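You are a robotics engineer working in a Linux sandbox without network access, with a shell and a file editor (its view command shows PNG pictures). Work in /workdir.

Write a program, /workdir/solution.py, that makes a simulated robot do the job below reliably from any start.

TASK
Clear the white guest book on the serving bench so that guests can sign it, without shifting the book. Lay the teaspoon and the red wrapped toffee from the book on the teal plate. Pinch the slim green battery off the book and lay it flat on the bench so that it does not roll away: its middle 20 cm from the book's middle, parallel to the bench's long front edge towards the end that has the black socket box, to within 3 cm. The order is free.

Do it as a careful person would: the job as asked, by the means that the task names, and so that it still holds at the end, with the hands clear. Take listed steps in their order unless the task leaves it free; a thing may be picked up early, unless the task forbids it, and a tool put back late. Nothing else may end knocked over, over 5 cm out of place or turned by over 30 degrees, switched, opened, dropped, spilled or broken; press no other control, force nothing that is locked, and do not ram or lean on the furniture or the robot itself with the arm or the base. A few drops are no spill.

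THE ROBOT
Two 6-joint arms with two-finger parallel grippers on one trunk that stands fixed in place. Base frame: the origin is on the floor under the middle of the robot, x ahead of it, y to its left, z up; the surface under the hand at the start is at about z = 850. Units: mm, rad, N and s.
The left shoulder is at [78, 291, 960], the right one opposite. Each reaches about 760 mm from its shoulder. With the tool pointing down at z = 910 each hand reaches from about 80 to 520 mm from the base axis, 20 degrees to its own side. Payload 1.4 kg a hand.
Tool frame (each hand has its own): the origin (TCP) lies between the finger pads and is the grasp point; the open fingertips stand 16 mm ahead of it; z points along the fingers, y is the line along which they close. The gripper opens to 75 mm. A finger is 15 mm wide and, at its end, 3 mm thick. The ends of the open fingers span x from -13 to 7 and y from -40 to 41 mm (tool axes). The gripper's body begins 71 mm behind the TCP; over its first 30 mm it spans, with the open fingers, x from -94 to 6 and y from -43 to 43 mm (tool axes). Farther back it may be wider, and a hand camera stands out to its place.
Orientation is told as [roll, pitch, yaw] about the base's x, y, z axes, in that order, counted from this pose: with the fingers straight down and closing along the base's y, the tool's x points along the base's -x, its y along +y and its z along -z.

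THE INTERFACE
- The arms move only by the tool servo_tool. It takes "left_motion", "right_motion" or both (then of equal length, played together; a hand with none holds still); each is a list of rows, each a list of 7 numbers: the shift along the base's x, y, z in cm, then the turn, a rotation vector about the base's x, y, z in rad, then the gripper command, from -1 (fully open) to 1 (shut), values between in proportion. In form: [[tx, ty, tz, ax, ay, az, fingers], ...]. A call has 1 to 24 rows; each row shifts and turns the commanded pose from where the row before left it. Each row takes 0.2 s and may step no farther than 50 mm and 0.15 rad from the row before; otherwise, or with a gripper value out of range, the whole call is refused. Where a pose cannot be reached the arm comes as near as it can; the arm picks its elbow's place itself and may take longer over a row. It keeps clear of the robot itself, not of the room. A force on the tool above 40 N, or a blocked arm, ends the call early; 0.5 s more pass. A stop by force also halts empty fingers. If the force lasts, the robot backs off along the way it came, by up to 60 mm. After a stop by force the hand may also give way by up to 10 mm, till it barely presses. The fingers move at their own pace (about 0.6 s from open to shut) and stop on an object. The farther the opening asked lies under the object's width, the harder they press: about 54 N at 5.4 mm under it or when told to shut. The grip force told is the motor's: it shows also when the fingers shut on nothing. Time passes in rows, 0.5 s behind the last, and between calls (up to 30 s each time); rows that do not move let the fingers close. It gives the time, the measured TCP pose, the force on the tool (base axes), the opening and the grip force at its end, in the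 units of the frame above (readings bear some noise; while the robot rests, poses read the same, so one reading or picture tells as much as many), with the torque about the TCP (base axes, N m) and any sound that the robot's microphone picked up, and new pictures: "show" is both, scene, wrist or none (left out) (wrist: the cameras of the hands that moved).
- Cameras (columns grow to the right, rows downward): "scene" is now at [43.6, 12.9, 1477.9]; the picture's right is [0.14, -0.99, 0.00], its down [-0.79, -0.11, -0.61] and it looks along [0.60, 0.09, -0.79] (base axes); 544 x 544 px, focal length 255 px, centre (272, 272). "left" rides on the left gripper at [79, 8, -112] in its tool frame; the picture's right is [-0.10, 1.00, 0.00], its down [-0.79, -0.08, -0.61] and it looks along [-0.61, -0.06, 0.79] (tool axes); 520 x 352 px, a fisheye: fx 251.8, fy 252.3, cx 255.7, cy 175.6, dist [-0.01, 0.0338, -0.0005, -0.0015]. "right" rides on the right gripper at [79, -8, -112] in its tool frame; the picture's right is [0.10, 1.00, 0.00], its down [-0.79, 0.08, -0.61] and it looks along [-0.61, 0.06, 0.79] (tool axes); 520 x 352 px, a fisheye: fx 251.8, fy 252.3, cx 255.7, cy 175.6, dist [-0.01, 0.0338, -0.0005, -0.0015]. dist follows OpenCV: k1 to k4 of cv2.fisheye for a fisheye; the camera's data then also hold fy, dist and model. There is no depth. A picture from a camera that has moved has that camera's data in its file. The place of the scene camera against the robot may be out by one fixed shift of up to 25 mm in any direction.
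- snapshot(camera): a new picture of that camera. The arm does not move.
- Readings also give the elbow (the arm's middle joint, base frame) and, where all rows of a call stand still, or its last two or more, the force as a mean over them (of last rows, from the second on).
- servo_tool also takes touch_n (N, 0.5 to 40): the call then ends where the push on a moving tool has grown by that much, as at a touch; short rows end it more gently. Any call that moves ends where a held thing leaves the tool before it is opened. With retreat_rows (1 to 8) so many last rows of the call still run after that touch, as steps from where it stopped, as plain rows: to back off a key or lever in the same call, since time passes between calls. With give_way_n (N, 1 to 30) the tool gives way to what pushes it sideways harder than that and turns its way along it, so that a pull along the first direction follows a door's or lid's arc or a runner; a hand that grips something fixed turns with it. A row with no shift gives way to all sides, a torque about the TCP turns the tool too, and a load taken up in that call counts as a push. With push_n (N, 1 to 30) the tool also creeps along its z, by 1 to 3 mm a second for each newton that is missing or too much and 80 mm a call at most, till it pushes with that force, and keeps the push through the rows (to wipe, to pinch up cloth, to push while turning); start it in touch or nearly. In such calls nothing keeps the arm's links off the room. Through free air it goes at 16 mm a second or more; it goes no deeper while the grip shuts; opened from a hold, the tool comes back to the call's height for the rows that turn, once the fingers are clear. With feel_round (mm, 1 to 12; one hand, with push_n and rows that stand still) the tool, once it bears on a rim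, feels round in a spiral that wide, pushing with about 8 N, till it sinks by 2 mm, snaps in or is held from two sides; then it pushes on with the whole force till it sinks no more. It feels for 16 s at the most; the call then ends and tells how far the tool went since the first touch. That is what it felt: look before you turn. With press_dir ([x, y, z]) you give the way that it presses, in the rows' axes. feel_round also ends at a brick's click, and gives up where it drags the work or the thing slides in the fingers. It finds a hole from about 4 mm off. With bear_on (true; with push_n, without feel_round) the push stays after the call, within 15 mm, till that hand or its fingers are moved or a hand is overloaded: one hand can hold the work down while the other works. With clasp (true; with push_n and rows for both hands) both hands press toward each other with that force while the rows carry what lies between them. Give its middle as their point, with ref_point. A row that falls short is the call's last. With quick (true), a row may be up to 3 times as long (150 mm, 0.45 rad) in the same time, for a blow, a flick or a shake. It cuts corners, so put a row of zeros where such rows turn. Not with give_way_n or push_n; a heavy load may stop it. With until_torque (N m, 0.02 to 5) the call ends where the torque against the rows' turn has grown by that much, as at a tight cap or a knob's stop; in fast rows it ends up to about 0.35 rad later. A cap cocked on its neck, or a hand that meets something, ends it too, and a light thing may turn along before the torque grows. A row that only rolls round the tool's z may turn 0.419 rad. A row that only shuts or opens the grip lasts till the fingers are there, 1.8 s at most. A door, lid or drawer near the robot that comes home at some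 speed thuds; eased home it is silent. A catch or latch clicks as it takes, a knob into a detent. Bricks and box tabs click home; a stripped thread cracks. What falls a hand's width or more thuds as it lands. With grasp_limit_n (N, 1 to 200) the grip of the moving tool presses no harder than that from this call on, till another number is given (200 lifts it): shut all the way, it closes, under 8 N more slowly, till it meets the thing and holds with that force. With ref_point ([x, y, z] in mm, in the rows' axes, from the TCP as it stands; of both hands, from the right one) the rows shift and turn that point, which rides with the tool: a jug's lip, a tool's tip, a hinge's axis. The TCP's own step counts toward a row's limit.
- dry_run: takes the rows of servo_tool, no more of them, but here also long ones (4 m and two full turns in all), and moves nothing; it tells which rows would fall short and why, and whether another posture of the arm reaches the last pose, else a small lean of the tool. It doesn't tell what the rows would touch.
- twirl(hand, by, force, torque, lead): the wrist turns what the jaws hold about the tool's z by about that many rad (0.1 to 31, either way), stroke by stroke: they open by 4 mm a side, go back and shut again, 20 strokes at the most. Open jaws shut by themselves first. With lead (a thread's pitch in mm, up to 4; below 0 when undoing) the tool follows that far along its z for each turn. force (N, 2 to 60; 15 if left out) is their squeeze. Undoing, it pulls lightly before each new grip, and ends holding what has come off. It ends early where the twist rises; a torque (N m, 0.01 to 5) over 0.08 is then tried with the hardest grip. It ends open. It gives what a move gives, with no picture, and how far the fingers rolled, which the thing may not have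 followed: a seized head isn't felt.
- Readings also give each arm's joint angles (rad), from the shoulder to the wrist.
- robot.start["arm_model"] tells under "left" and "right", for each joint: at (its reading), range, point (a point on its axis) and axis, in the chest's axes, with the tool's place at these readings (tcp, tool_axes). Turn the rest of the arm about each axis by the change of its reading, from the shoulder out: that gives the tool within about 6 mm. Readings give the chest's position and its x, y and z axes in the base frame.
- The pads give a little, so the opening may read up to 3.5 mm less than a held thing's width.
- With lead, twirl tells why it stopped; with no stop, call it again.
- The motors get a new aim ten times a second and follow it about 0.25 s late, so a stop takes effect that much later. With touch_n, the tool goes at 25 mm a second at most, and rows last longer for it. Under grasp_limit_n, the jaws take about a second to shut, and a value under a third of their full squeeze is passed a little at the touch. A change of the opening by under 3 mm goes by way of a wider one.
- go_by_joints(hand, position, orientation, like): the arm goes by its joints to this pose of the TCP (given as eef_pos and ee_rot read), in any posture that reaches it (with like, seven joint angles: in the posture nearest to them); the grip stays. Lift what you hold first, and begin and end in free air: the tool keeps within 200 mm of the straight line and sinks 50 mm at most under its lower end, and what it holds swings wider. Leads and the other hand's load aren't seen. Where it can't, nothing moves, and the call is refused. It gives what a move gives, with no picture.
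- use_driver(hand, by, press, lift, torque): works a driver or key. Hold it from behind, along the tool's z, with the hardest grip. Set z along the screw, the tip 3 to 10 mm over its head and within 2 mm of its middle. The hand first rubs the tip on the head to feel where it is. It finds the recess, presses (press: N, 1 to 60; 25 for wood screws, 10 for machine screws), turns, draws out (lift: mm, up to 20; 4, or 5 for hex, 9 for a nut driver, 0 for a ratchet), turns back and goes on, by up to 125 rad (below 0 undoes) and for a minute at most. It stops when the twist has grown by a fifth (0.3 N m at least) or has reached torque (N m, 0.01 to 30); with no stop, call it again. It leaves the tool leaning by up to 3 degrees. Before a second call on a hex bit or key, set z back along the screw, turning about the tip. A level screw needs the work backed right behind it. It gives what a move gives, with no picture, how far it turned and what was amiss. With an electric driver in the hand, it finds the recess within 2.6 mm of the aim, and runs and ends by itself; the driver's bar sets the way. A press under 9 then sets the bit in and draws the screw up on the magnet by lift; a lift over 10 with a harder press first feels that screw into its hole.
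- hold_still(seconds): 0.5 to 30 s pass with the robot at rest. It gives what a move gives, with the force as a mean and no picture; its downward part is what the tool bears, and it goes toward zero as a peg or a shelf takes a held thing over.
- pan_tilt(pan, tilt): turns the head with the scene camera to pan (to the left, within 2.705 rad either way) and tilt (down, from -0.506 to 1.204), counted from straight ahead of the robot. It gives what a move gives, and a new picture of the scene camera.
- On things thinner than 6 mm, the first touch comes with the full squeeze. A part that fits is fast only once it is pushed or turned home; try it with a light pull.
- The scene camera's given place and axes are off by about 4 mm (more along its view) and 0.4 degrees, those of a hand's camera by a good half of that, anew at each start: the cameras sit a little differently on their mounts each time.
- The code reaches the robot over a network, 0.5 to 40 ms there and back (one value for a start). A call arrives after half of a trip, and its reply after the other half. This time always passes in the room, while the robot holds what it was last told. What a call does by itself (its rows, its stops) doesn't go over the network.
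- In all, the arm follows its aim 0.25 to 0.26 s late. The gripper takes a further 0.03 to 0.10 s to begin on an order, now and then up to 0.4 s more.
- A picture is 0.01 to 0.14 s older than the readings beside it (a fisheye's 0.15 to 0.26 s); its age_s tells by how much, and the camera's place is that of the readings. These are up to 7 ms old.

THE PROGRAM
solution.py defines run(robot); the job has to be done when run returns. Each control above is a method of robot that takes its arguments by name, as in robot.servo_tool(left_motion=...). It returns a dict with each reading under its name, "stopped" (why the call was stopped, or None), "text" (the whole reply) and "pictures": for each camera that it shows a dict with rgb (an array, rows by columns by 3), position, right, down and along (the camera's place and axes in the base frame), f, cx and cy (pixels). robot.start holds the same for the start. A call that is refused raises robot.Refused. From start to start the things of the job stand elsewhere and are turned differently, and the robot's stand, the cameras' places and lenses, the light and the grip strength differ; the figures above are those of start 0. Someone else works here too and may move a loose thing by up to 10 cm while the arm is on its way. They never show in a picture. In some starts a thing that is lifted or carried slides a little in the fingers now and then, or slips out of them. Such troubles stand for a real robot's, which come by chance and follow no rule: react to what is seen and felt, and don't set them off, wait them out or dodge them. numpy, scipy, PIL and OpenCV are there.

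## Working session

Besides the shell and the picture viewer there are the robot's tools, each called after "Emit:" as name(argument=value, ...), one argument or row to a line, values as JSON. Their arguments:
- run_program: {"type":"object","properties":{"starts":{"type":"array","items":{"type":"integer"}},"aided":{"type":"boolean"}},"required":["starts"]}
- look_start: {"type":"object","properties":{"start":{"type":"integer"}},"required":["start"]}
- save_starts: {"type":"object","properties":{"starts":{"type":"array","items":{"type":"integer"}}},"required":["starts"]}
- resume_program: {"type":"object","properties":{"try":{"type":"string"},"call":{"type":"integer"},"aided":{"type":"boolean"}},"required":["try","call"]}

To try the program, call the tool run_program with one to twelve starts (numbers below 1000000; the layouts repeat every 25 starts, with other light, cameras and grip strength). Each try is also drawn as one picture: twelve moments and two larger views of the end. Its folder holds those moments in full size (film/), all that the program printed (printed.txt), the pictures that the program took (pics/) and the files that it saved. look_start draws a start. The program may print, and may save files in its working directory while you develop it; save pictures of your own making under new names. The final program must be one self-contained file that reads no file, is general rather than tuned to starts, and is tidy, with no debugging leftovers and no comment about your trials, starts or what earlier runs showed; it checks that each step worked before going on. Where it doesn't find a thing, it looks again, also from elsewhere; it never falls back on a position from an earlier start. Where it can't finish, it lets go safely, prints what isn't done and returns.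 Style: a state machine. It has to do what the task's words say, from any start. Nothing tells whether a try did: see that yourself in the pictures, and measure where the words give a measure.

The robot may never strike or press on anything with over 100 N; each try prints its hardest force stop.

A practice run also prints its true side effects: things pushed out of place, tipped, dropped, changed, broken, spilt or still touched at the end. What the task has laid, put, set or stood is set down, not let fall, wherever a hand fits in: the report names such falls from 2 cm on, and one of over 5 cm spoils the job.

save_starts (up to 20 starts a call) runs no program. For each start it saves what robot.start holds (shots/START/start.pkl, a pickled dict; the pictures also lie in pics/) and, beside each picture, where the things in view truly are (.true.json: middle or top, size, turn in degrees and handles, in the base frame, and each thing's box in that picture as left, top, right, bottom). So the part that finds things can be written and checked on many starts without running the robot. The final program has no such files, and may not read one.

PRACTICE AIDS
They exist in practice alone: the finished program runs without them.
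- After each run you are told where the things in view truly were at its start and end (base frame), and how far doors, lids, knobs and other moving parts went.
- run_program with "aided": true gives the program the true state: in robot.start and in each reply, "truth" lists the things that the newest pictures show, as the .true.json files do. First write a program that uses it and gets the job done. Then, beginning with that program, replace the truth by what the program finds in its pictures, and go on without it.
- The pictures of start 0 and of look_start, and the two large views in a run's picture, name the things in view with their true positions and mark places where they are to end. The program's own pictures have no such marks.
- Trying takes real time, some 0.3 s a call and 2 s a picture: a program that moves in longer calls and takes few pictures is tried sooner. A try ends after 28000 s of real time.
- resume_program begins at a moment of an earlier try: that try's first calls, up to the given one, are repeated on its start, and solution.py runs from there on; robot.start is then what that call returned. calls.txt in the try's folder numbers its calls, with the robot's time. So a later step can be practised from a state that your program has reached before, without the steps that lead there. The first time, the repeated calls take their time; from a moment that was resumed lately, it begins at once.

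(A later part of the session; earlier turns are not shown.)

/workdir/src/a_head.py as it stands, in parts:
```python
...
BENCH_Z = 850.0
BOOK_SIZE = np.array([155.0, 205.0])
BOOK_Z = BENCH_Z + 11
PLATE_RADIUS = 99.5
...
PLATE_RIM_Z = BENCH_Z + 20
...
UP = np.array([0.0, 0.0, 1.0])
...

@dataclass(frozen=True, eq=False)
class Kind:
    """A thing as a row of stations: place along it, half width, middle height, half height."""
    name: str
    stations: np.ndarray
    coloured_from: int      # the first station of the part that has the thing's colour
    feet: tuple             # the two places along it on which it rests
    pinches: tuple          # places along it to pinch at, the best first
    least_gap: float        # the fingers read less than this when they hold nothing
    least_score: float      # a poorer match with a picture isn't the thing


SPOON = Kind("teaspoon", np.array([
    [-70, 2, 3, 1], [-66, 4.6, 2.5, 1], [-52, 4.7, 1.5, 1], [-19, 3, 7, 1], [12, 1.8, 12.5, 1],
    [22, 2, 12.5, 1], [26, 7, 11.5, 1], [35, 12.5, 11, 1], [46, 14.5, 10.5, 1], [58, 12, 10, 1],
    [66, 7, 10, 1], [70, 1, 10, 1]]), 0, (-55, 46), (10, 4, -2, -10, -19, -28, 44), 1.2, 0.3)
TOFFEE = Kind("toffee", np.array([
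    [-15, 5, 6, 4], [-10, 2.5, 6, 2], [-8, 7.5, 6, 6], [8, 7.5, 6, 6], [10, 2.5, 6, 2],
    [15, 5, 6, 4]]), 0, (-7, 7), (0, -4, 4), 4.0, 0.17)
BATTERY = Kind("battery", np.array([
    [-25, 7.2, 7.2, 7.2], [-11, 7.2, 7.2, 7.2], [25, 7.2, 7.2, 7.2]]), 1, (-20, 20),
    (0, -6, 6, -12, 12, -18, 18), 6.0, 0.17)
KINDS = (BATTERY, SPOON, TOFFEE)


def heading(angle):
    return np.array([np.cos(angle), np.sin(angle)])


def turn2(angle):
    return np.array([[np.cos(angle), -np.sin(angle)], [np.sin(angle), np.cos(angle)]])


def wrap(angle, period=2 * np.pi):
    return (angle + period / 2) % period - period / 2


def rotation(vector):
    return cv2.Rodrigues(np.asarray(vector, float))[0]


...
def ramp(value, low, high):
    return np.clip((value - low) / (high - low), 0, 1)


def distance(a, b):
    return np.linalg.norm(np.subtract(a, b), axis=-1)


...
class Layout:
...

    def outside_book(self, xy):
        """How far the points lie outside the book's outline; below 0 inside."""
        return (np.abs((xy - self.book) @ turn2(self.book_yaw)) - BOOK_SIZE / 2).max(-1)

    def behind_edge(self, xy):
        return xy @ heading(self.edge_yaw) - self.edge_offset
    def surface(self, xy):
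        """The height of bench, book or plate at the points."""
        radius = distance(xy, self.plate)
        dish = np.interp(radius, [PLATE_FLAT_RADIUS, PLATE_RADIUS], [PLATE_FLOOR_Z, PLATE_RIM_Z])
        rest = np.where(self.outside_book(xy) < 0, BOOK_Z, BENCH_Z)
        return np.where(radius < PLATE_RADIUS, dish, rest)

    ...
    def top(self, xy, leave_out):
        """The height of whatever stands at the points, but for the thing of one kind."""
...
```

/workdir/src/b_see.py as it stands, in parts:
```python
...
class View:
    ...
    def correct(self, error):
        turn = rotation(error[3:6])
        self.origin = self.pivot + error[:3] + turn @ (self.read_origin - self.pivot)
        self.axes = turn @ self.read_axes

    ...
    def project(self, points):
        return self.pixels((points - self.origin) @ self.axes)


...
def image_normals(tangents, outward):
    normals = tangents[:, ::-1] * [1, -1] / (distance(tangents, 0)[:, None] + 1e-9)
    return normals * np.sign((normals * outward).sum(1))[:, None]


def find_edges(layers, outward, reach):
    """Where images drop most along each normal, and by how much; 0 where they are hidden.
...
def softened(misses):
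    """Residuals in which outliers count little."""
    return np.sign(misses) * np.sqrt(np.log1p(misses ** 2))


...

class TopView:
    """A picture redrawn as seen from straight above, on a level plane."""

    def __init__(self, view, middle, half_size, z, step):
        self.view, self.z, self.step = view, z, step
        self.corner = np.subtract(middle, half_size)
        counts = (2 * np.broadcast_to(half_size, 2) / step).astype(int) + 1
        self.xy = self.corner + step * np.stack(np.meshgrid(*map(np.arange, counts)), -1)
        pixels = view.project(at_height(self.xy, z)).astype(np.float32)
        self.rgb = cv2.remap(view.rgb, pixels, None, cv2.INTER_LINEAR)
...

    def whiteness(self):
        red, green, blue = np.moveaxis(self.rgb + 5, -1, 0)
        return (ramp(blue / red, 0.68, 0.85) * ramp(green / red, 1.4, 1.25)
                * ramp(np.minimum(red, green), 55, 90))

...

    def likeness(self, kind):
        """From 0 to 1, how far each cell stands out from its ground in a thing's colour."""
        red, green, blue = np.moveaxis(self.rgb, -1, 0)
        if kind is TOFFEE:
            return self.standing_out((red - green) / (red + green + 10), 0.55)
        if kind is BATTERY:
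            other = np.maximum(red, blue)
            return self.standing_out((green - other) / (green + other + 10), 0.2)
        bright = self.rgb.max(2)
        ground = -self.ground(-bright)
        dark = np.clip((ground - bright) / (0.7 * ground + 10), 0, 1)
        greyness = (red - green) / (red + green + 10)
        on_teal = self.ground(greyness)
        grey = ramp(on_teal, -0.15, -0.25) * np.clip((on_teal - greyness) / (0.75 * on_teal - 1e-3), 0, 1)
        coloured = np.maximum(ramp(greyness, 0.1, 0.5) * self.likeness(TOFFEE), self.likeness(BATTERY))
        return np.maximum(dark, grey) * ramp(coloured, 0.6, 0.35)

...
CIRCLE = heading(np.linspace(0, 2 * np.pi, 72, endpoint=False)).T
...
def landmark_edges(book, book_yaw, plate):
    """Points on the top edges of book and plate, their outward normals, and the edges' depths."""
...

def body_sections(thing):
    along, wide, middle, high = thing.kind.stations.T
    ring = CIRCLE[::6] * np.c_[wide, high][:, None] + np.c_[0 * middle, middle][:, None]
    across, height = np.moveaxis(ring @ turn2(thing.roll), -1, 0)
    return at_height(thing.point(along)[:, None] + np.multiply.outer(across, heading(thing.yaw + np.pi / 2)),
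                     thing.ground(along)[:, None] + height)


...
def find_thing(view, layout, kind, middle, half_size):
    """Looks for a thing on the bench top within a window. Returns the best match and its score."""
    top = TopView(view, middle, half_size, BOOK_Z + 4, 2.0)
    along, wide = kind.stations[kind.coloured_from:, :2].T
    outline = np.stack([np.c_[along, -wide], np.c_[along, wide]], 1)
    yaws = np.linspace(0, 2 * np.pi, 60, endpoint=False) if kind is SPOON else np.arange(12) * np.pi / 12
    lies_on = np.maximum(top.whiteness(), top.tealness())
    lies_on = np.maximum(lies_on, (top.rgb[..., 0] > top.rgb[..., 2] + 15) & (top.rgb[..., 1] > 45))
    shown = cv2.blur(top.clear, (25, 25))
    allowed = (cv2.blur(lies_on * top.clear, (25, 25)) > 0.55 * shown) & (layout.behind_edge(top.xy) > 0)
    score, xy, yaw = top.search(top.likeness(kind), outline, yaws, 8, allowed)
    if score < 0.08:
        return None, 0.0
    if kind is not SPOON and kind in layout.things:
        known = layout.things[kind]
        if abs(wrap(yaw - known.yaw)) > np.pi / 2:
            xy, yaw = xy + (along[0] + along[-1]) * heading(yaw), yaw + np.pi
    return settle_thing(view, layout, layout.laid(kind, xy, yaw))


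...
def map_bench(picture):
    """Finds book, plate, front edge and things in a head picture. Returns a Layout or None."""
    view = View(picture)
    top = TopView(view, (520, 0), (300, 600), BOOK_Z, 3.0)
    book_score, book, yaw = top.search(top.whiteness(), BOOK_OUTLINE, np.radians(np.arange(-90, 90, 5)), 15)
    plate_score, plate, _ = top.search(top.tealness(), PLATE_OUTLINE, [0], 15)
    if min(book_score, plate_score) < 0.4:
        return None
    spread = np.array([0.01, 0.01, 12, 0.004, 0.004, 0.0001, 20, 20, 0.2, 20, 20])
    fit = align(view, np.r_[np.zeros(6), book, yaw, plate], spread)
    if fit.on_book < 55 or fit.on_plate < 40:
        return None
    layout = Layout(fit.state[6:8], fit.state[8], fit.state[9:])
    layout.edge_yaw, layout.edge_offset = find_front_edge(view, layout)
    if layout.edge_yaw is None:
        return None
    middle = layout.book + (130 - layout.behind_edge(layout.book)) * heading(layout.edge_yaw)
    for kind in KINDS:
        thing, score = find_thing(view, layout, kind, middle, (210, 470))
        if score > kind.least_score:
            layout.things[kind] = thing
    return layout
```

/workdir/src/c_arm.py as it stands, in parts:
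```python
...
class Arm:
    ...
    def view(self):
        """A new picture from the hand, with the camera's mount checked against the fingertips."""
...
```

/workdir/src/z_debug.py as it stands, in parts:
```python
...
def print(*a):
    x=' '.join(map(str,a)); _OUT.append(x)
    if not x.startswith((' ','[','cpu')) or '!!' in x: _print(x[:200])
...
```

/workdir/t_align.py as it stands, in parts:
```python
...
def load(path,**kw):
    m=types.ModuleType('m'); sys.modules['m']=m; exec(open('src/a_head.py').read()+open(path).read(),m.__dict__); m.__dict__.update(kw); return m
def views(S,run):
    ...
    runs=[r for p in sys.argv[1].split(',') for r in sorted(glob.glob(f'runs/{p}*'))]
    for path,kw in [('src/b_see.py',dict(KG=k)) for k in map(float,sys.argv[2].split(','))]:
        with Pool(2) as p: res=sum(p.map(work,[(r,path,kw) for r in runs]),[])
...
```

```bash
cd /workdir && cp -r src src_v17 && python3 - <<'EOF'
import re
s=open('src/b_see.py').read()
# colour functions
old=s[s.index("    def whiteness(self):"):s.index("    def likeness(self, kind):")]
s=s.replace(old,"")
s=s.replace('''class TopView:
''','''def whiteness(rgb):
    red, green, blue = np.moveaxis(rgb + 5, -1, 0)
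    return ramp(blue / red, 0.68, 0.85) * ramp(green / red, 1.4, 1.25) * ramp(np.minimum(red, green), 55, 90)


def tealness(rgb):
    red, green, blue = np.moveaxis(rgb + 5, -1, 0)
    return ramp(np.minimum(green, blue) / red, 1.25, 1.5) * ramp(green, 35, 60)


class TopView:
''')
s=s.replace("top.whiteness()","whiteness(top.rgb)").replace("top.tealness()","tealness(top.rgb)")
old=s[s.index("@dataclass\nclass Fit:"):s.index("def body_sections")]
new='''@dataclass
class Fit:
    """What align found, and on how many points of each outline the picture agrees."""
    state: np.ndarray
    on_book: int
    on_plate: int
    book_share: float       # the part of the book's outline in view on which it agrees

    def support(self):
        return self.on_book + self.on_plate


def rough_align(view, guess, spread):
    """Like align, but by the white of the book and the teal of the plate: coarser, from farther off."""
    angles = np.mgrid[-1:1:0.035, -0.75:0.3:0.035].reshape(2, -1).T + 1e-3
    off_axis = distance(angles, 0)[:, None]
    rays = np.c_[angles * np.sin(off_axis) / off_axis, np.cos(off_axis)]
    pixels = view.pixels(rays).astype(np.float32)[None]
    shown = cv2.remap(view.clear, pixels, None, cv2.INTER_NEAREST)[0] > 0
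    colours = cv2.remap(cv2.blur(view.rgb, (5, 5)), pixels, None, cv2.INTER_LINEAR)[0][shown]
    seen = np.r_[whiteness(colours), tealness(colours)]

    def residuals(change, blur):
        state = guess + change * spread
        view.correct(state)
        ways = rays[shown] @ view.axes.T
        ranges = np.outer([BOOK_Z, PLATE_RIM_Z] - view.origin[2], 1 / np.minimum(ways[:, 2], -0.05))
        on_book, on_plate = view.origin[:2] + ranges[..., None] * ways[:, :2]
        outside = np.array([outside_book(on_book, state[6:8], state[8]),
                            distance(on_plate, state[9:]) - PLATE_RADIUS])
        blurs = blur * np.maximum(ranges, 50) ** 1.5 / 150 ** 0.5
        return np.r_[0.5 - 0.5 * np.tanh(outside / blurs).ravel() - seen, 0.7 * change]

    change = np.zeros(len(guess))
    for blur in (0.08, 0.03):
        change = least_squares(residuals, change, args=(blur,), max_nfev=15).x
    return guess + change * spread


def align(view, guess, spread, start):
    """Fits the outlines of book and plate to a picture, beginning at start.

    The unknowns are the camera's error (6), the book's place and yaw (3) and the plate's
    place (2), each held to its guess within its spread.
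    """
    red, green, blue = np.where(view.clear > 0, np.moveaxis(view.rgb, -1, 0), np.nan)
    blueness = blue - red

    def edges(state):
        view.correct(state)
        return landmark_edges(state[6:8], state[8], state[9:])

    state = start
    for reach in (14, 8, 4, 3) if isinstance(view, HandView) else (5, 3):
        points, normals, depths = edges(state)
        pixels = view.project(points)
        outward = image_normals(view.project(points + np.cross(UP, normals)) - pixels,
                                view.project(points + normals) - pixels)
        side_shown = ((view.project(points - np.outer(depths, UP)) - pixels) * outward).sum(1)
        feet = pixels + np.maximum(side_shown, 0)[:, None] * outward
        found, drop = find_edges([(green, pixels), (blueness, feet)], outward, reach)
        good = drop > 18

        def misses(change):
            points = edges(guess + change * spread)[0]
            return ((view.project(points) - found) * outward).sum(1)

        def residuals(change):
            return np.r_[softened(misses(change)[good] / max(0.6, reach / 6)), 0.7 * change]

        change = least_squares(residuals, (state - guess) / spread, max_nfev=25).x
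        state = guess + change * spread
    agrees = good & (np.abs(misses(change)) < 1.3)
    on_book, on_plate = agrees[:-len(CIRCLE)].sum(), agrees[-len(CIRCLE):].sum()
    return Fit(state, on_book, on_plate, on_book / max(np.count_nonzero(drop[:-len(CIRCLE)]), 1))


'''
s=s.replace(old,new)
s=s.replace("fit = align(view, np.r_[np.zeros(6), book, yaw, plate], spread)","guess = np.r_[np.zeros(6), book, yaw, plate]\n    fit = align(view, guess, spread, guess)")
open('src/b_see.py','w').write(s)
a=open('src/a_head.py').read()
a=a.replace('''    def outside_book(self, xy):
        """How far the points lie outside the book's outline; below 0 inside."""
        return (np.abs((xy - self.book) @ turn2(self.book_yaw)) - BOOK_SIZE / 2).max(-1)

''','')
a=a.replace("self.outside_book(xy)","outside_book(xy, self.book, self.book_yaw)")
a=a.replace('''@dataclass
class Thing:''','''def outside_book(xy, book, book_yaw):
    """How far the points lie outside the book's outline; below 0 inside."""
    return (np.abs((xy - book) @ turn2(book_yaw)) - BOOK_SIZE / 2).max(-1)


@dataclass
class Thing:''')
open('src/a_head.py','w').write(a)
EOF
grep -n outside_book src/*.py
cat > t_rough.py <<'EOF'
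import sys,glob,time,numpy as np
from multiprocessing import Pool
from t_align import load,views
def work(a):
    run,step,sig=a; S=load('src/b_see.py'); out=[]; rng=np.random.default_rng(0)
    for e,v,T,side,rep in list(views(S,run))[::step]:
        spread=np.array([12]*3+[.055]*3+[.01,.01,1e-4,6,6])
        ref=e['state'].copy(); off=ref[6:8]-T['guest book']['centre'][:2]; ref[9:]=T['side plate']['centre'][:2]+off
        f0=S.align(v,ref,spread,ref)
        g=ref.copy(); g[:6]=rng.normal(size=6)*([4]*3+[.02]*3)*np.array(sig); g[9:]+=rng.normal(size=2)*2
        t=time.process_time(); r=S.rough_align(v,g,spread); t1=time.process_time()-t
        f=S.align(v,g,spread,r); t2=time.process_time()-t
        out.append((run[5:],e['n'],side,f0,f,r,t1,t2))
    return out
if __name__=='__main__':
    runs=[r for p in sys.argv[1].split(',') for r in sorted(glob.glob(f'runs/{p}*'))]
    with Pool(2) as p: res=sum(p.map(work,[(r,int(sys.argv[2]),float(sys.argv[3])) for r in runs]),[])
    print(len(res),'time',np.mean([r[6] for r in res]),np.mean([r[7] for r in res]))
    d=np.array([r[5][:6]-r[4].state[:6] for r in res]); print('rough-fine',d.mean(0).round(3),d.std(0).round(3))
    print('share',np.percentile([r[4].book_share for r in res],[0,2,5,10,50]).round(2))
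    for r in res:
        f0,f=r[3:5]
        if abs(f.support()-f0.support())>6 or f.book_share<.75 or len(sys.argv)>4:
            print(r[:3],'ref',f0.state[:3].round(1),np.degrees(f0.state[3:6]).round(1),f0.on_book,f0.on_plate,round(f0.book_share,2),'new',f.state[:3].round(1),np.degrees(f.state[3:6]).round(1),f.on_book,f.on_plate,round(f.book_share,2))
EOF
OMP_NUM_THREADS=1 OPENBLAS_NUM_THREADS=1 python3 t_rough.py 017_start9 1 0 all
```

```text
src/a_head.py:97:def outside_book(xy, book, book_yaw):
src/a_head.py:134:        rest = np.where(outside_book(xy, self.book, self.book_yaw) < 0, BOOK_Z, BENCH_Z)
src/b_see.py:238:        outside = np.array([outside_book(on_book, state[6:8], state[8]),
Still running in the background as job /tmp/bash_jobs.1000/cb64242326ff (pid 4144).Exception in thread Thread-3 (_handle_results):
Traceback (most recent call last):
ModuleNotFoundError: No module named 'm'
```

```bash
cd /workdir && kill -- -$(cat /tmp/bash_jobs.1000/cb64242326ff/pid); sed -i "s/^    runs=\[r for p in sys.argv\[1\].split(',') for r in sorted(glob.glob(f'runs\/{p}\*'))\]/    load('src\/b_see.py'); runs=[r for p in sys.argv[1].split(',') for r in sorted(glob.glob(f'runs\/{p}*'))]/" t_rough.py && OMP_NUM_THREADS=1 OPENBLAS_NUM_THREADS=1 timeout 300 python3 t_rough.py 017_start9 1 0 all
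```

```text
41 time 0.24296884778048763 0.45826396204878045
rough-fine [ 7.788 -2.087 -1.304  0.013  0.018  0.017] [4.385 2.121 1.958 0.009 0.01  0.01 ]
share [0.67 0.7  0.72 0.8  0.98]
('017_start9', 6, 'right') ref [-2.2  1.4  2.9] [-0.7 -0.7  0.7] 69 25 0.97 new [-2.2  1.4  2.9] [-0.7 -0.7  0.7] 69 25 0.97
('017_start9', 8, 'right') ref [-2.5  2.1  2.1] [-0.8 -0.7  0.8] 75 25 0.97 new [-2.5  2.1  2.1] [-0.8 -0.7  0.8] 76 25 0.97
('017_start9', 14, 'right') ref [-2.6  2.   2.3] [-0.8 -0.8  0.6] 72 22 0.97 new [-2.6  2.   2.3] [-0.8 -0.8  0.6] 72 22 0.97
('017_start9', 18, 'right') ref [-2.3  3.5  1.6] [-1.  -1.3  0.2] 53 0 0.88 new [-2.3  3.5  1.6] [-1.  -1.3  0.2] 53 0 0.88
('017_start9', 41, 'left') ref [ 22.4  -1.3 -21.1] [-4.   9.1  2.5] 29 8 0.53 new [ -0.4 -10.8  23.1] [-5.9 -4.8 -2. ] 62 27 0.98
('017_start9', 48, 'left') ref [ 25.2  -0.4 -34.1] [-2.7 11.8  1.9] 27 9 0.5 new [-6.7 -8.1 10.1] [-4.5 -2.5 -2. ] 61 27 0.98
('017_start9', 55, 'left') ref [ 16.7  -2.8 -36.2] [-3.9  8.7  0.6] 28 6 0.44 new [-4.3 -9.3 14.3] [-5.1 -3.2 -2. ] 63 28 0.98
('017_start9', 64, 'right') ref [-2.3  0.7  3.3] [-1.  -1.   0.1] 79 72 0.98 new [-2.3  0.7  3.3] [-1.  -1.   0.1] 79 72 0.98
('017_start9', 69, 'left') ref [ 26.1  -0.8 -38.5] [-3.9 11.3  1.5] 28 7 0.49 new [-4.3 -9.3 13.3] [-5.2 -3.  -2.1] 61 28 0.98
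('017_start9', 78, 'right') ref [-2.1  0.5  3.6] [-0.9 -1.   0.2] 78 72 0.98 new [-2.1  0.5  3.6] [-0.9 -1.   0.2] 78 72 0.98
('017_start9', 83, 'left') ref [ 19.   -1.7 -38.8] [-2.8  9.3  1. ] 29 8 0.49 new [-5.4 -8.9  9.7] [-4.5 -2.3 -2.1] 62 27 0.98
('017_start9', 92, 'right') ref [-2.5  0.8  3.2] [-0.9 -0.9  0.1] 78 72 0.98 new [-2.5  0.8  3.2] [-0.9 -0.9  0.1] 78 72 0.98
('017_start9', 97, 'left') ref [ 28.4  -1.1 -40.2] [-4.3 12.1  1.4] 32 8 0.52 new [-5.3 -9.5 13. ] [-5.2 -3.1 -1.9] 66 29 0.97
('017_start9', 99, 'left') ref [ 41.2   0.4 -36.8] [-1.8 12.9 -1.4] 15 0 0.94 new [-0.1 -7.9  7.2] [-2.2 -2.5 -2.1] 23 0 0.88
('017_start9', 108, 'right') ref [-2.9  0.5  3.4] [-0.9 -1.   0.1] 78 72 0.98 new [-2.9  0.5  3.4] [-0.9 -1.   0.1] 78 72 0.98
('017_start9', 113, 'left') ref [ 24.    9.4 -34. ] [-1.8  7.9  4.2] 37 9 0.51 new [ -7.7 -10.7  10. ] [-4.5 -1.9 -2.2] 63 23 0.95
('017_start9', 115, 'left') ref [ 32.1  27.6 -23.2] [-5.5 12.4 -1.5] 40 5 0.48 new [ -6.7 -12.5   7.8] [-5.  -1.8 -1.9] 90 33 0.97
('017_start9', 117, 'left') ref [ 21.   27.1 -12.3] [-3.7  7.8 -0.6] 42 6 0.53 new [ -7.2 -11.8   8.9] [-4.9 -1.7 -2. ] 88 39 0.98
('017_start9', 126, 'left') ref [15.2 30.3 -5.9] [-3.7  4.5 -0.2] 37 13 0.49 new [ -6.8 -10.3   9.3] [-4.9 -1.7 -2. ] 86 38 0.99
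('017_start9', 130, 'left') ref [ 9.9 24.9 -0.6] [-1.5  4.   3.1] 38 18 0.49 new [-5.8 -9.3  9.4] [-4.9 -1.7 -1.9] 85 38 0.99
('017_start9', 136, 'left') ref [ 5.1 25.3  1.5] [-1.1  4.8  3.6] 37 18 0.49 new [-7.  -9.9  9.3] [-4.9 -1.7 -2. ] 84 36 0.99
('017_start9', 147, 'right') ref [-2.6  0.4  3.4] [-0.9 -1.   0.2] 78 72 0.98 new [-2.6  0.4  3.4] [-0.9 -1.   0.2] 78 72 0.98
('017_start9', 152, 'left') ref [45.6 19.6 -9.7] [-3.5 -2.1 -4.1] 34 24 0.58 new [-9.2 -9.7  7.4] [-4.5 -1.  -2.1] 68 27 0.94
('017_start9', 154, 'left') ref [ 48.6  16.7 -10.7] [-3.7 -1.5 -2.5] 35 36 0.51 new [  4.1 -10.1   4.5] [-5.  -0.5 -1.6] 68 45 0.71
('017_start9', 161, 'left') ref [ 37.8  26.5 -11.2] [-3.   0.5  2.3] 47 23 0.65 new [10.6 -9.2  4.1] [-5.  -0.5 -1.4] 61 47 0.67
('017_start9', 164, 'left') ref [ 40.   22.  -17.7] [-2.3  1.6  3.5] 54 29 0.61 new [-8.4 -9.8  5.1] [-4.9 -0.3 -1.4] 94 52 0.98
('017_start9', 166, 'left') ref [ 44.6  33.  -15.6] [-3.2  3.6  3. ] 27 15 0.33 new [ -0.8 -20.   27. ] [-8.2 -3.8 -1.5] 89 47 0.98
('017_start9', 168, 'left') ref [ 67.8  40.5 -34.4] [-1.2  4.9  0.1] 37 30 0.51 new [-15.9  -4.1 -11. ] [-3.4  1.  -1.6] 80 61 0.99
('017_start9', 170, 'left') ref [ 58.3  23.3 -21.5] [-4.7  1.3 -1.6] 43 0 0.58 new [-7.9 -9.6 10.5] [-4.5 -2.5 -2.1] 75 0 0.99
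('017_start9', 172, 'left') ref [ 37.4  29.8 -15.1] [-2.8 -3.9  2.6] 29 28 0.43 new [-5.3 -8.6  8.2] [-4.8 -1.9 -1.8] 88 33 0.97
('017_start9', 174, 'left') ref [ 40.1  34.1 -14.5] [-3.  -3.6  2. ] 26 29 0.43 new [-5.5 -7.6  7.7] [-4.9 -1.9 -1.6] 87 34 0.97
('017_start9', 182, 'left') ref [ 48.2  33.3 -10.1] [-3.3 -2.1  3.9] 23 23 0.42 new [-4.9 -7.9  8. ] [-5.  -1.7 -1.7] 85 34 0.99
('017_start9', 192, 'left') ref [ 41.8  36.1 -10.5] [-4.  -4.4  0.4] 22 28 0.31 new [-5.6 -8.3  8. ] [-4.9 -1.8 -1.7] 83 33 0.98
('017_start9', 202, 'right') ref [-2.4  0.7  3.4] [-0.9 -1.   0.1] 79 72 0.98 new [-2.4  0.7  3.4] [-0.9 -1.   0.1] 79 72 0.98
('017_start9', 207, 'left') ref [-9.8 -9.9  6.4] [-4.8 -1.  -2. ] 92 32 0.96 new [-9.8 -9.9  6.4] [-4.8 -1.  -2. ] 92 32 0.96
('017_start9', 209, 'left') ref [-10.3  -5.6   7.9] [-4.5 -2.  -2.1] 65 25 0.97 new [-10.3  -5.6   7.9] [-4.5 -2.  -2.1] 65 25 0.97
('017_start9', 211, 'left') ref [-8.5 -3.3  4.7] [-3.8 -1.3 -2. ] 75 25 0.97 new [-0.4 -4.4  4.6] [-3.4 -0.3 -0.5] 56 25 0.8
('017_start9', 219, 'left') ref [-5.6 -6.2 10.6] [-4.3 -2.  -2.2] 82 24 0.94 new [ 6.4 -6.  10.6] [-4.3 -2.  -2. ] 51 24 0.72
('017_start9', 221, 'left') ref [-5.  -5.7 10.2] [-4.4 -2.  -2.3] 82 24 0.93 new [ 9.7 -5.6 10.2] [-4.4 -1.9 -2.2] 60 24 0.79
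('017_start9', 225, 'left') ref [-3.8 -7.  11.8] [-4.  -3.8 -2.1] 67 44 0.96 new [-3.8 -7.  11.8] [-4.  -3.8 -2.1] 67 44 0.96
('017_start9', 247, 'right') ref [-2.4  0.6  3.3] [-0.9 -1.   0.1] 78 72 0.98 new [-2.4  0.6  3.3] [-0.9 -1.   0.1] 78 72 0.98
```

```bash
cd /workdir && python3 - <<'EOF'
s=open('src/b_see.py').read()
old=s[s.index("        ranges = np.outer([BOOK_Z, PLATE_RIM_Z]"):s.index("    change = np.zeros(len(guess))")]
new='''        ranges = np.outer([BENCH_Z, BOOK_Z, PLATE_RIM_Z] - view.origin[2], 1 / np.minimum(ways[:, 2], -0.05))
        hits = view.origin[:2] + ranges[..., None] * ways[:, :2]
        outside = np.array([outside_book(hits[:2], state[6:8], state[8]).min(0),
                            distance(hits[2], state[9:]) - PLATE_RADIUS])
        blurs = blur * np.maximum(ranges[1], 50) ** 1.5 / 150 ** 0.5
        return np.r_[0.5 - 0.5 * np.tanh(outside / blurs).ravel() - seen, 0.7 * change]

'''
s=s.replace(old,new)
open('src/b_see.py','w').write(s)
EOF
OMP_NUM_THREADS=1 OPENBLAS_NUM_THREADS=1 timeout 300 python3 t_rough.py 017_start9 1 0 all | cut -c1-170
```

```text
41 time 0.2815662226829266 0.4638266236585364
rough-fine [ 1.658 -1.598 -1.669  0.013  0.002  0.01 ] [1.826 1.38  1.601 0.007 0.012 0.009]
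share [0.88 0.88 0.9  0.94 0.98]
('017_start9', 6, 'right') ref [-2.2  1.4  2.9] [-0.7 -0.7  0.7] 69 25 0.97 new [-2.2  1.4  2.9] [-0.7 -0.7  0.7] 69 25 0.97
('017_start9', 8, 'right') ref [-2.5  2.1  2.1] [-0.8 -0.7  0.8] 75 25 0.97 new [-2.5  2.1  2.1] [-0.8 -0.7  0.8] 76 25 0.97
('017_start9', 14, 'right') ref [-2.6  2.   2.3] [-0.8 -0.8  0.6] 72 22 0.97 new [-2.6  2.   2.3] [-0.8 -0.8  0.6] 72 22 0.97
('017_start9', 18, 'right') ref [-2.3  3.5  1.6] [-1.  -1.3  0.2] 53 0 0.88 new [-2.3  3.5  1.6] [-1.  -1.3  0.2] 53 0 0.88
('017_start9', 41, 'left') ref [ 22.4  -1.3 -21.1] [-4.   9.1  2.5] 29 8 0.53 new [ -0.4 -10.8  23.1] [-5.9 -4.8 -2. ] 62 27 0.98
('017_start9', 48, 'left') ref [ 25.2  -0.4 -34.1] [-2.7 11.8  1.9] 27 9 0.5 new [-6.7 -8.1 10.1] [-4.5 -2.5 -2. ] 61 27 0.98
('017_start9', 55, 'left') ref [ 16.7  -2.8 -36.2] [-3.9  8.7  0.6] 28 6 0.44 new [-4.3 -9.3 14.3] [-5.1 -3.2 -2. ] 63 28 0.98
('017_start9', 64, 'right') ref [-2.3  0.7  3.3] [-1.  -1.   0.1] 79 72 0.98 new [-2.3  0.7  3.3] [-1.  -1.   0.1] 79 72 0.98
('017_start9', 69, 'left') ref [ 26.1  -0.8 -38.5] [-3.9 11.3  1.5] 28 7 0.49 new [-4.3 -9.3 13.3] [-5.2 -3.  -2.1] 61 28 0.98
('017_start9', 78, 'right') ref [-2.1  0.5  3.6] [-0.9 -1.   0.2] 78 72 0.98 new [-2.1  0.5  3.6] [-0.9 -1.   0.2] 78 72 0.98
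('017_start9', 83, 'left') ref [ 19.   -1.7 -38.8] [-2.8  9.3  1. ] 29 8 0.49 new [-5.4 -8.9  9.7] [-4.5 -2.3 -2.1] 62 27 0.98
('017_start9', 92, 'right') ref [-2.5  0.8  3.2] [-0.9 -0.9  0.1] 78 72 0.98 new [-2.5  0.8  3.2] [-0.9 -0.9  0.1] 78 72 0.98
('017_start9', 97, 'left') ref [ 28.4  -1.1 -40.2] [-4.3 12.1  1.4] 32 8 0.52 new [-5.3 -9.5 13. ] [-5.2 -3.1 -1.9] 66 29 0.97
('017_start9', 99, 'left') ref [ 41.2   0.4 -36.8] [-1.8 12.9 -1.4] 15 0 0.94 new [-0.1 -7.9  7.2] [-2.2 -2.5 -2.1] 23 0 0.88
('017_start9', 108, 'right') ref [-2.9  0.5  3.4] [-0.9 -1.   0.1] 78 72 0.98 new [-2.9  0.5  3.4] [-0.9 -1.   0.1] 78 72 0.98
('017_start9', 113, 'left') ref [ 24.    9.4 -34. ] [-1.8  7.9  4.2] 37 9 0.51 new [ -7.7 -10.7  10. ] [-4.5 -1.9 -2.2] 63 23 0.95
('017_start9', 115, 'left') ref [ 32.1  27.6 -23.2] [-5.5 12.4 -1.5] 40 5 0.48 new [ -6.7 -12.5   7.8] [-5.  -1.8 -1.9] 90 33 0.97
('017_start9', 117, 'left') ref [ 21.   27.1 -12.3] [-3.7  7.8 -0.6] 42 6 0.53 new [ -7.2 -11.8   8.9] [-4.9 -1.7 -2. ] 88 39 0.98
('017_start9', 126, 'left') ref [15.2 30.3 -5.9] [-3.7  4.5 -0.2] 37 13 0.49 new [ -6.8 -10.3   9.3] [-4.9 -1.7 -2. ] 86 38 0.99
('017_start9', 130, 'left') ref [ 9.9 24.9 -0.6] [-1.5  4.   3.1] 38 18 0.49 new [-5.8 -9.3  9.4] [-4.9 -1.7 -1.9] 85 38 0.99
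('017_start9', 136, 'left') ref [ 5.1 25.3  1.5] [-1.1  4.8  3.6] 37 18 0.49 new [-7.  -9.9  9.3] [-4.9 -1.7 -2. ] 84 36 0.99
('017_start9', 147, 'right') ref [-2.6  0.4  3.4] [-0.9 -1.   0.2] 78 72 0.98 new [-2.6  0.4  3.4] [-0.9 -1.   0.2] 78 72 0.98
('017_start9', 152, 'left') ref [45.6 19.6 -9.7] [-3.5 -2.1 -4.1] 34 24 0.58 new [-9.2 -9.6  7.4] [-4.5 -1.1 -2.1] 68 27 0.94
('017_start9', 154, 'left') ref [ 48.6  16.7 -10.7] [-3.7 -1.5 -2.5] 35 36 0.51 new [-9.2 -9.9  4.5] [-5.  -0.6 -1.7] 92 45 0.96
('017_start9', 161, 'left') ref [ 37.8  26.5 -11.2] [-3.   0.5  2.3] 47 23 0.65 new [-7.6 -9.2  4.1] [-4.9 -0.6 -1.5] 80 47 0.9
('017_start9', 164, 'left') ref [ 40.   22.  -17.7] [-2.3  1.6  3.5] 54 29 0.61 new [-8.4 -9.8  5.1] [-4.9 -0.3 -1.4] 94 52 0.98
('017_start9', 166, 'left') ref [ 44.6  33.  -15.6] [-3.2  3.6  3. ] 27 15 0.33 new [ -0.8 -20.   27. ] [-8.2 -3.8 -1.5] 89 47 0.98
('017_start9', 168, 'left') ref [ 67.8  40.5 -34.4] [-1.2  4.9  0.1] 37 30 0.51 new [-15.9  -4.1 -11. ] [-3.4  1.  -1.6] 80 61 0.99
('017_start9', 170, 'left') ref [ 58.3  23.3 -21.5] [-4.7  1.3 -1.6] 43 0 0.58 new [-7.9 -9.6 10.5] [-4.5 -2.5 -2.1] 75 0 0.99
('017_start9', 172, 'left') ref [ 37.4  29.8 -15.1] [-2.8 -3.9  2.6] 29 28 0.43 new [-5.3 -8.6  8.2] [-4.8 -1.9 -1.8] 88 33 0.97
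('017_start9', 174, 'left') ref [ 40.1  34.1 -14.5] [-3.  -3.6  2. ] 26 29 0.43 new [-5.5 -7.6  7.7] [-4.9 -1.9 -1.6] 87 34 0.97
('017_start9', 182, 'left') ref [ 48.2  33.3 -10.1] [-3.3 -2.1  3.9] 23 23 0.42 new [-4.9 -7.9  8. ] [-5.  -1.7 -1.7] 85 34 0.99
('017_start9', 192, 'left') ref [ 41.8  36.1 -10.5] [-4.  -4.4  0.4] 22 28 0.31 new [-5.6 -8.3  8. ] [-4.9 -1.8 -1.7] 83 33 0.98
('017_start9', 202, 'right') ref [-2.4  0.7  3.4] [-0.9 -1.   0.1] 79 72 0.98 new [-2.4  0.7  3.4] [-0.9 -1.   0.1] 79 72 0.98
('017_start9', 207, 'left') ref [-9.8 -9.9  6.4] [-4.8 -1.  -2. ] 92 32 0.96 new [-9.8 -9.9  6.4] [-4.8 -1.  -2. ] 92 32 0.96
('017_start9', 209, 'left') ref [-10.3  -5.6   7.9] [-4.5 -2.  -2.1] 65 25 0.97 new [-10.3  -5.6   7.9] [-4.5 -2.  -2.1] 65 25 0.97
('017_start9', 211, 'left') ref [-8.5 -3.3  4.7] [-3.8 -1.3 -2. ] 75 25 0.97 new [-8.5 -3.3  4.7] [-3.8 -1.3 -2. ] 75 25 0.97
('017_start9', 219, 'left') ref [-5.6 -6.2 10.6] [-4.3 -2.  -2.2] 82 24 0.94 new [-5.6 -6.2 10.6] [-4.3 -2.  -2.2] 82 24 0.94
('017_start9', 221, 'left') ref [-5.  -5.7 10.2] [-4.4 -2.  -2.3] 82 24 0.93 new [-5.  -5.7 10.2] [-4.4 -2.  -2.3] 82 24 0.93
('017_start9', 225, 'left') ref [-3.8 -7.  11.8] [-4.  -3.8 -2.1] 67 44 0.96 new [-3.8 -7.  11.8] [-4.  -3.8 -2.1] 67 44 0.96
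('017_start9', 247, 'right') ref [-2.4  0.6  3.3] [-0.9 -1.   0.1] 78 72 0.98 new [-2.4  0.6  3.3] [-0.9 -1.   0.1] 78 72 0.98
```

```bash
cd /workdir && python3 - <<'EOF'
import pickle,numpy as np
d=pickle.load(open('runs/017_start9/log.pkl','rb'))
for n in (41,48,55,166,168,170):
    for i in (n-2,n-1,n):
        nm,kw,r=d['log'][i]
        print(i+1,nm,len(kw.get('left_motion',[])),r['t'],r['left_eef_pos'],r['left_ee_rot'],r['left_joint angles'],[p.get('age_s') for p in r['pictures'].values()])
    print()
EOF
```

```text
40 servo_tool 6 62.5 [555.7, 17.0, 913.9] [0.021, -0.555, -0.008] [0.571, 1.054, 0.0, 0.543, 1.073, 1.874, 0.496] []
41 servo_tool 1 63.2 [559.4, 14.6, 918.7] [0.007, -0.572, 0.0] [0.571, 1.056, 0.0, 0.525, 1.066, 1.874, 0.496] [0.184]
42 servo_tool 2 72.0 [555.7, 17.3, 915.9] [0.025, -0.546, -0.014] [0.571, 1.082, 0.0, 0.476, 1.119, 1.871, 0.49] []

47 servo_tool 5 86.6 [555.2, 16.2, 942.6] [0.077, -0.672, -0.063] [0.602, 0.904, 0.0, 0.754, 0.92, 1.967, 0.45] []
48 servo_tool 1 87.4 [555.2, 16.3, 942.1] [0.078, -0.672, -0.063] [0.602, 0.904, 0.0, 0.754, 0.92, 1.967, 0.45] [0.167]
49 servo_tool 3 95.9 [555.4, 16.7, 958.7] [0.089, -0.661, -0.073] [0.6, 0.962, 0.0, 0.574, 1.054, 1.965, 0.445] []

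54 servo_tool 6 110.5 [545.7, 20.1, 949.2] [0.049, -0.583, -0.052] [0.585, 0.979, 0.0, 0.552, 1.119, 1.897, 0.464] []
55 servo_tool 1 111.3 [547.5, 18.8, 950.5] [0.041, -0.593, -0.047] [0.585, 0.979, 0.0, 0.55, 1.108, 1.899, 0.466] [0.186]
56 servo_tool 2 119.9 [545.8, 21.0, 963.5] [0.047, -0.585, -0.049] [0.583, 1.052, 0.0, 0.349, 1.244, 1.899, 0.464] []

165 servo_tool 5 399.2 [463.1, -45.1, 929.9] [0.066, -0.525, 0.146] [0.789, 1.07, 0.0, 0.417, 1.379, 2.028, 0.888] []
166 servo_tool 1 399.9 [465.8, -47.5, 932.6] [0.049, -0.536, 0.155] [0.789, 1.07, 0.0, 0.408, 1.368, 2.028, 0.888] [0.18]
167 servo_tool 3 403.7 [468.0, -33.3, 941.6] [0.037, -0.583, 0.193] [0.777, 0.909, 0.0, 0.691, 1.216, 2.065, 0.899] []

167 servo_tool 3 403.7 [468.0, -33.3, 941.6] [0.037, -0.583, 0.193] [0.777, 0.909, 0.0, 0.691, 1.216, 2.065, 0.899] []
168 servo_tool 1 404.4 [465.7, -31.2, 945.5] [0.039, -0.581, 0.194] [0.777, 0.895, 0.0, 0.703, 1.222, 2.065, 0.899] [0.175]
169 servo_tool 11 409.9 [522.0, -38.7, 946.5] [0.145, -0.585, -0.597] [0.682, 0.946, 0.0, 0.641, 0.983, 1.763, 0.072] []

169 servo_tool 11 409.9 [522.0, -38.7, 946.5] [0.145, -0.585, -0.597] [0.682, 0.946, 0.0, 0.641, 0.983, 1.763, 0.072] []
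170 servo_tool 1 410.6 [522.0, -38.7, 946.7] [0.145, -0.585, -0.597] [0.682, 0.946, 0.0, 0.641, 0.983, 1.763, 0.073] [0.189]
171 servo_tool 7 413.3 [510.3, -15.3, 933.6] [0.122, -0.599, -0.159] [0.695, 0.894, 0.0, 0.777, 0.998, 1.972, 0.476] []
```

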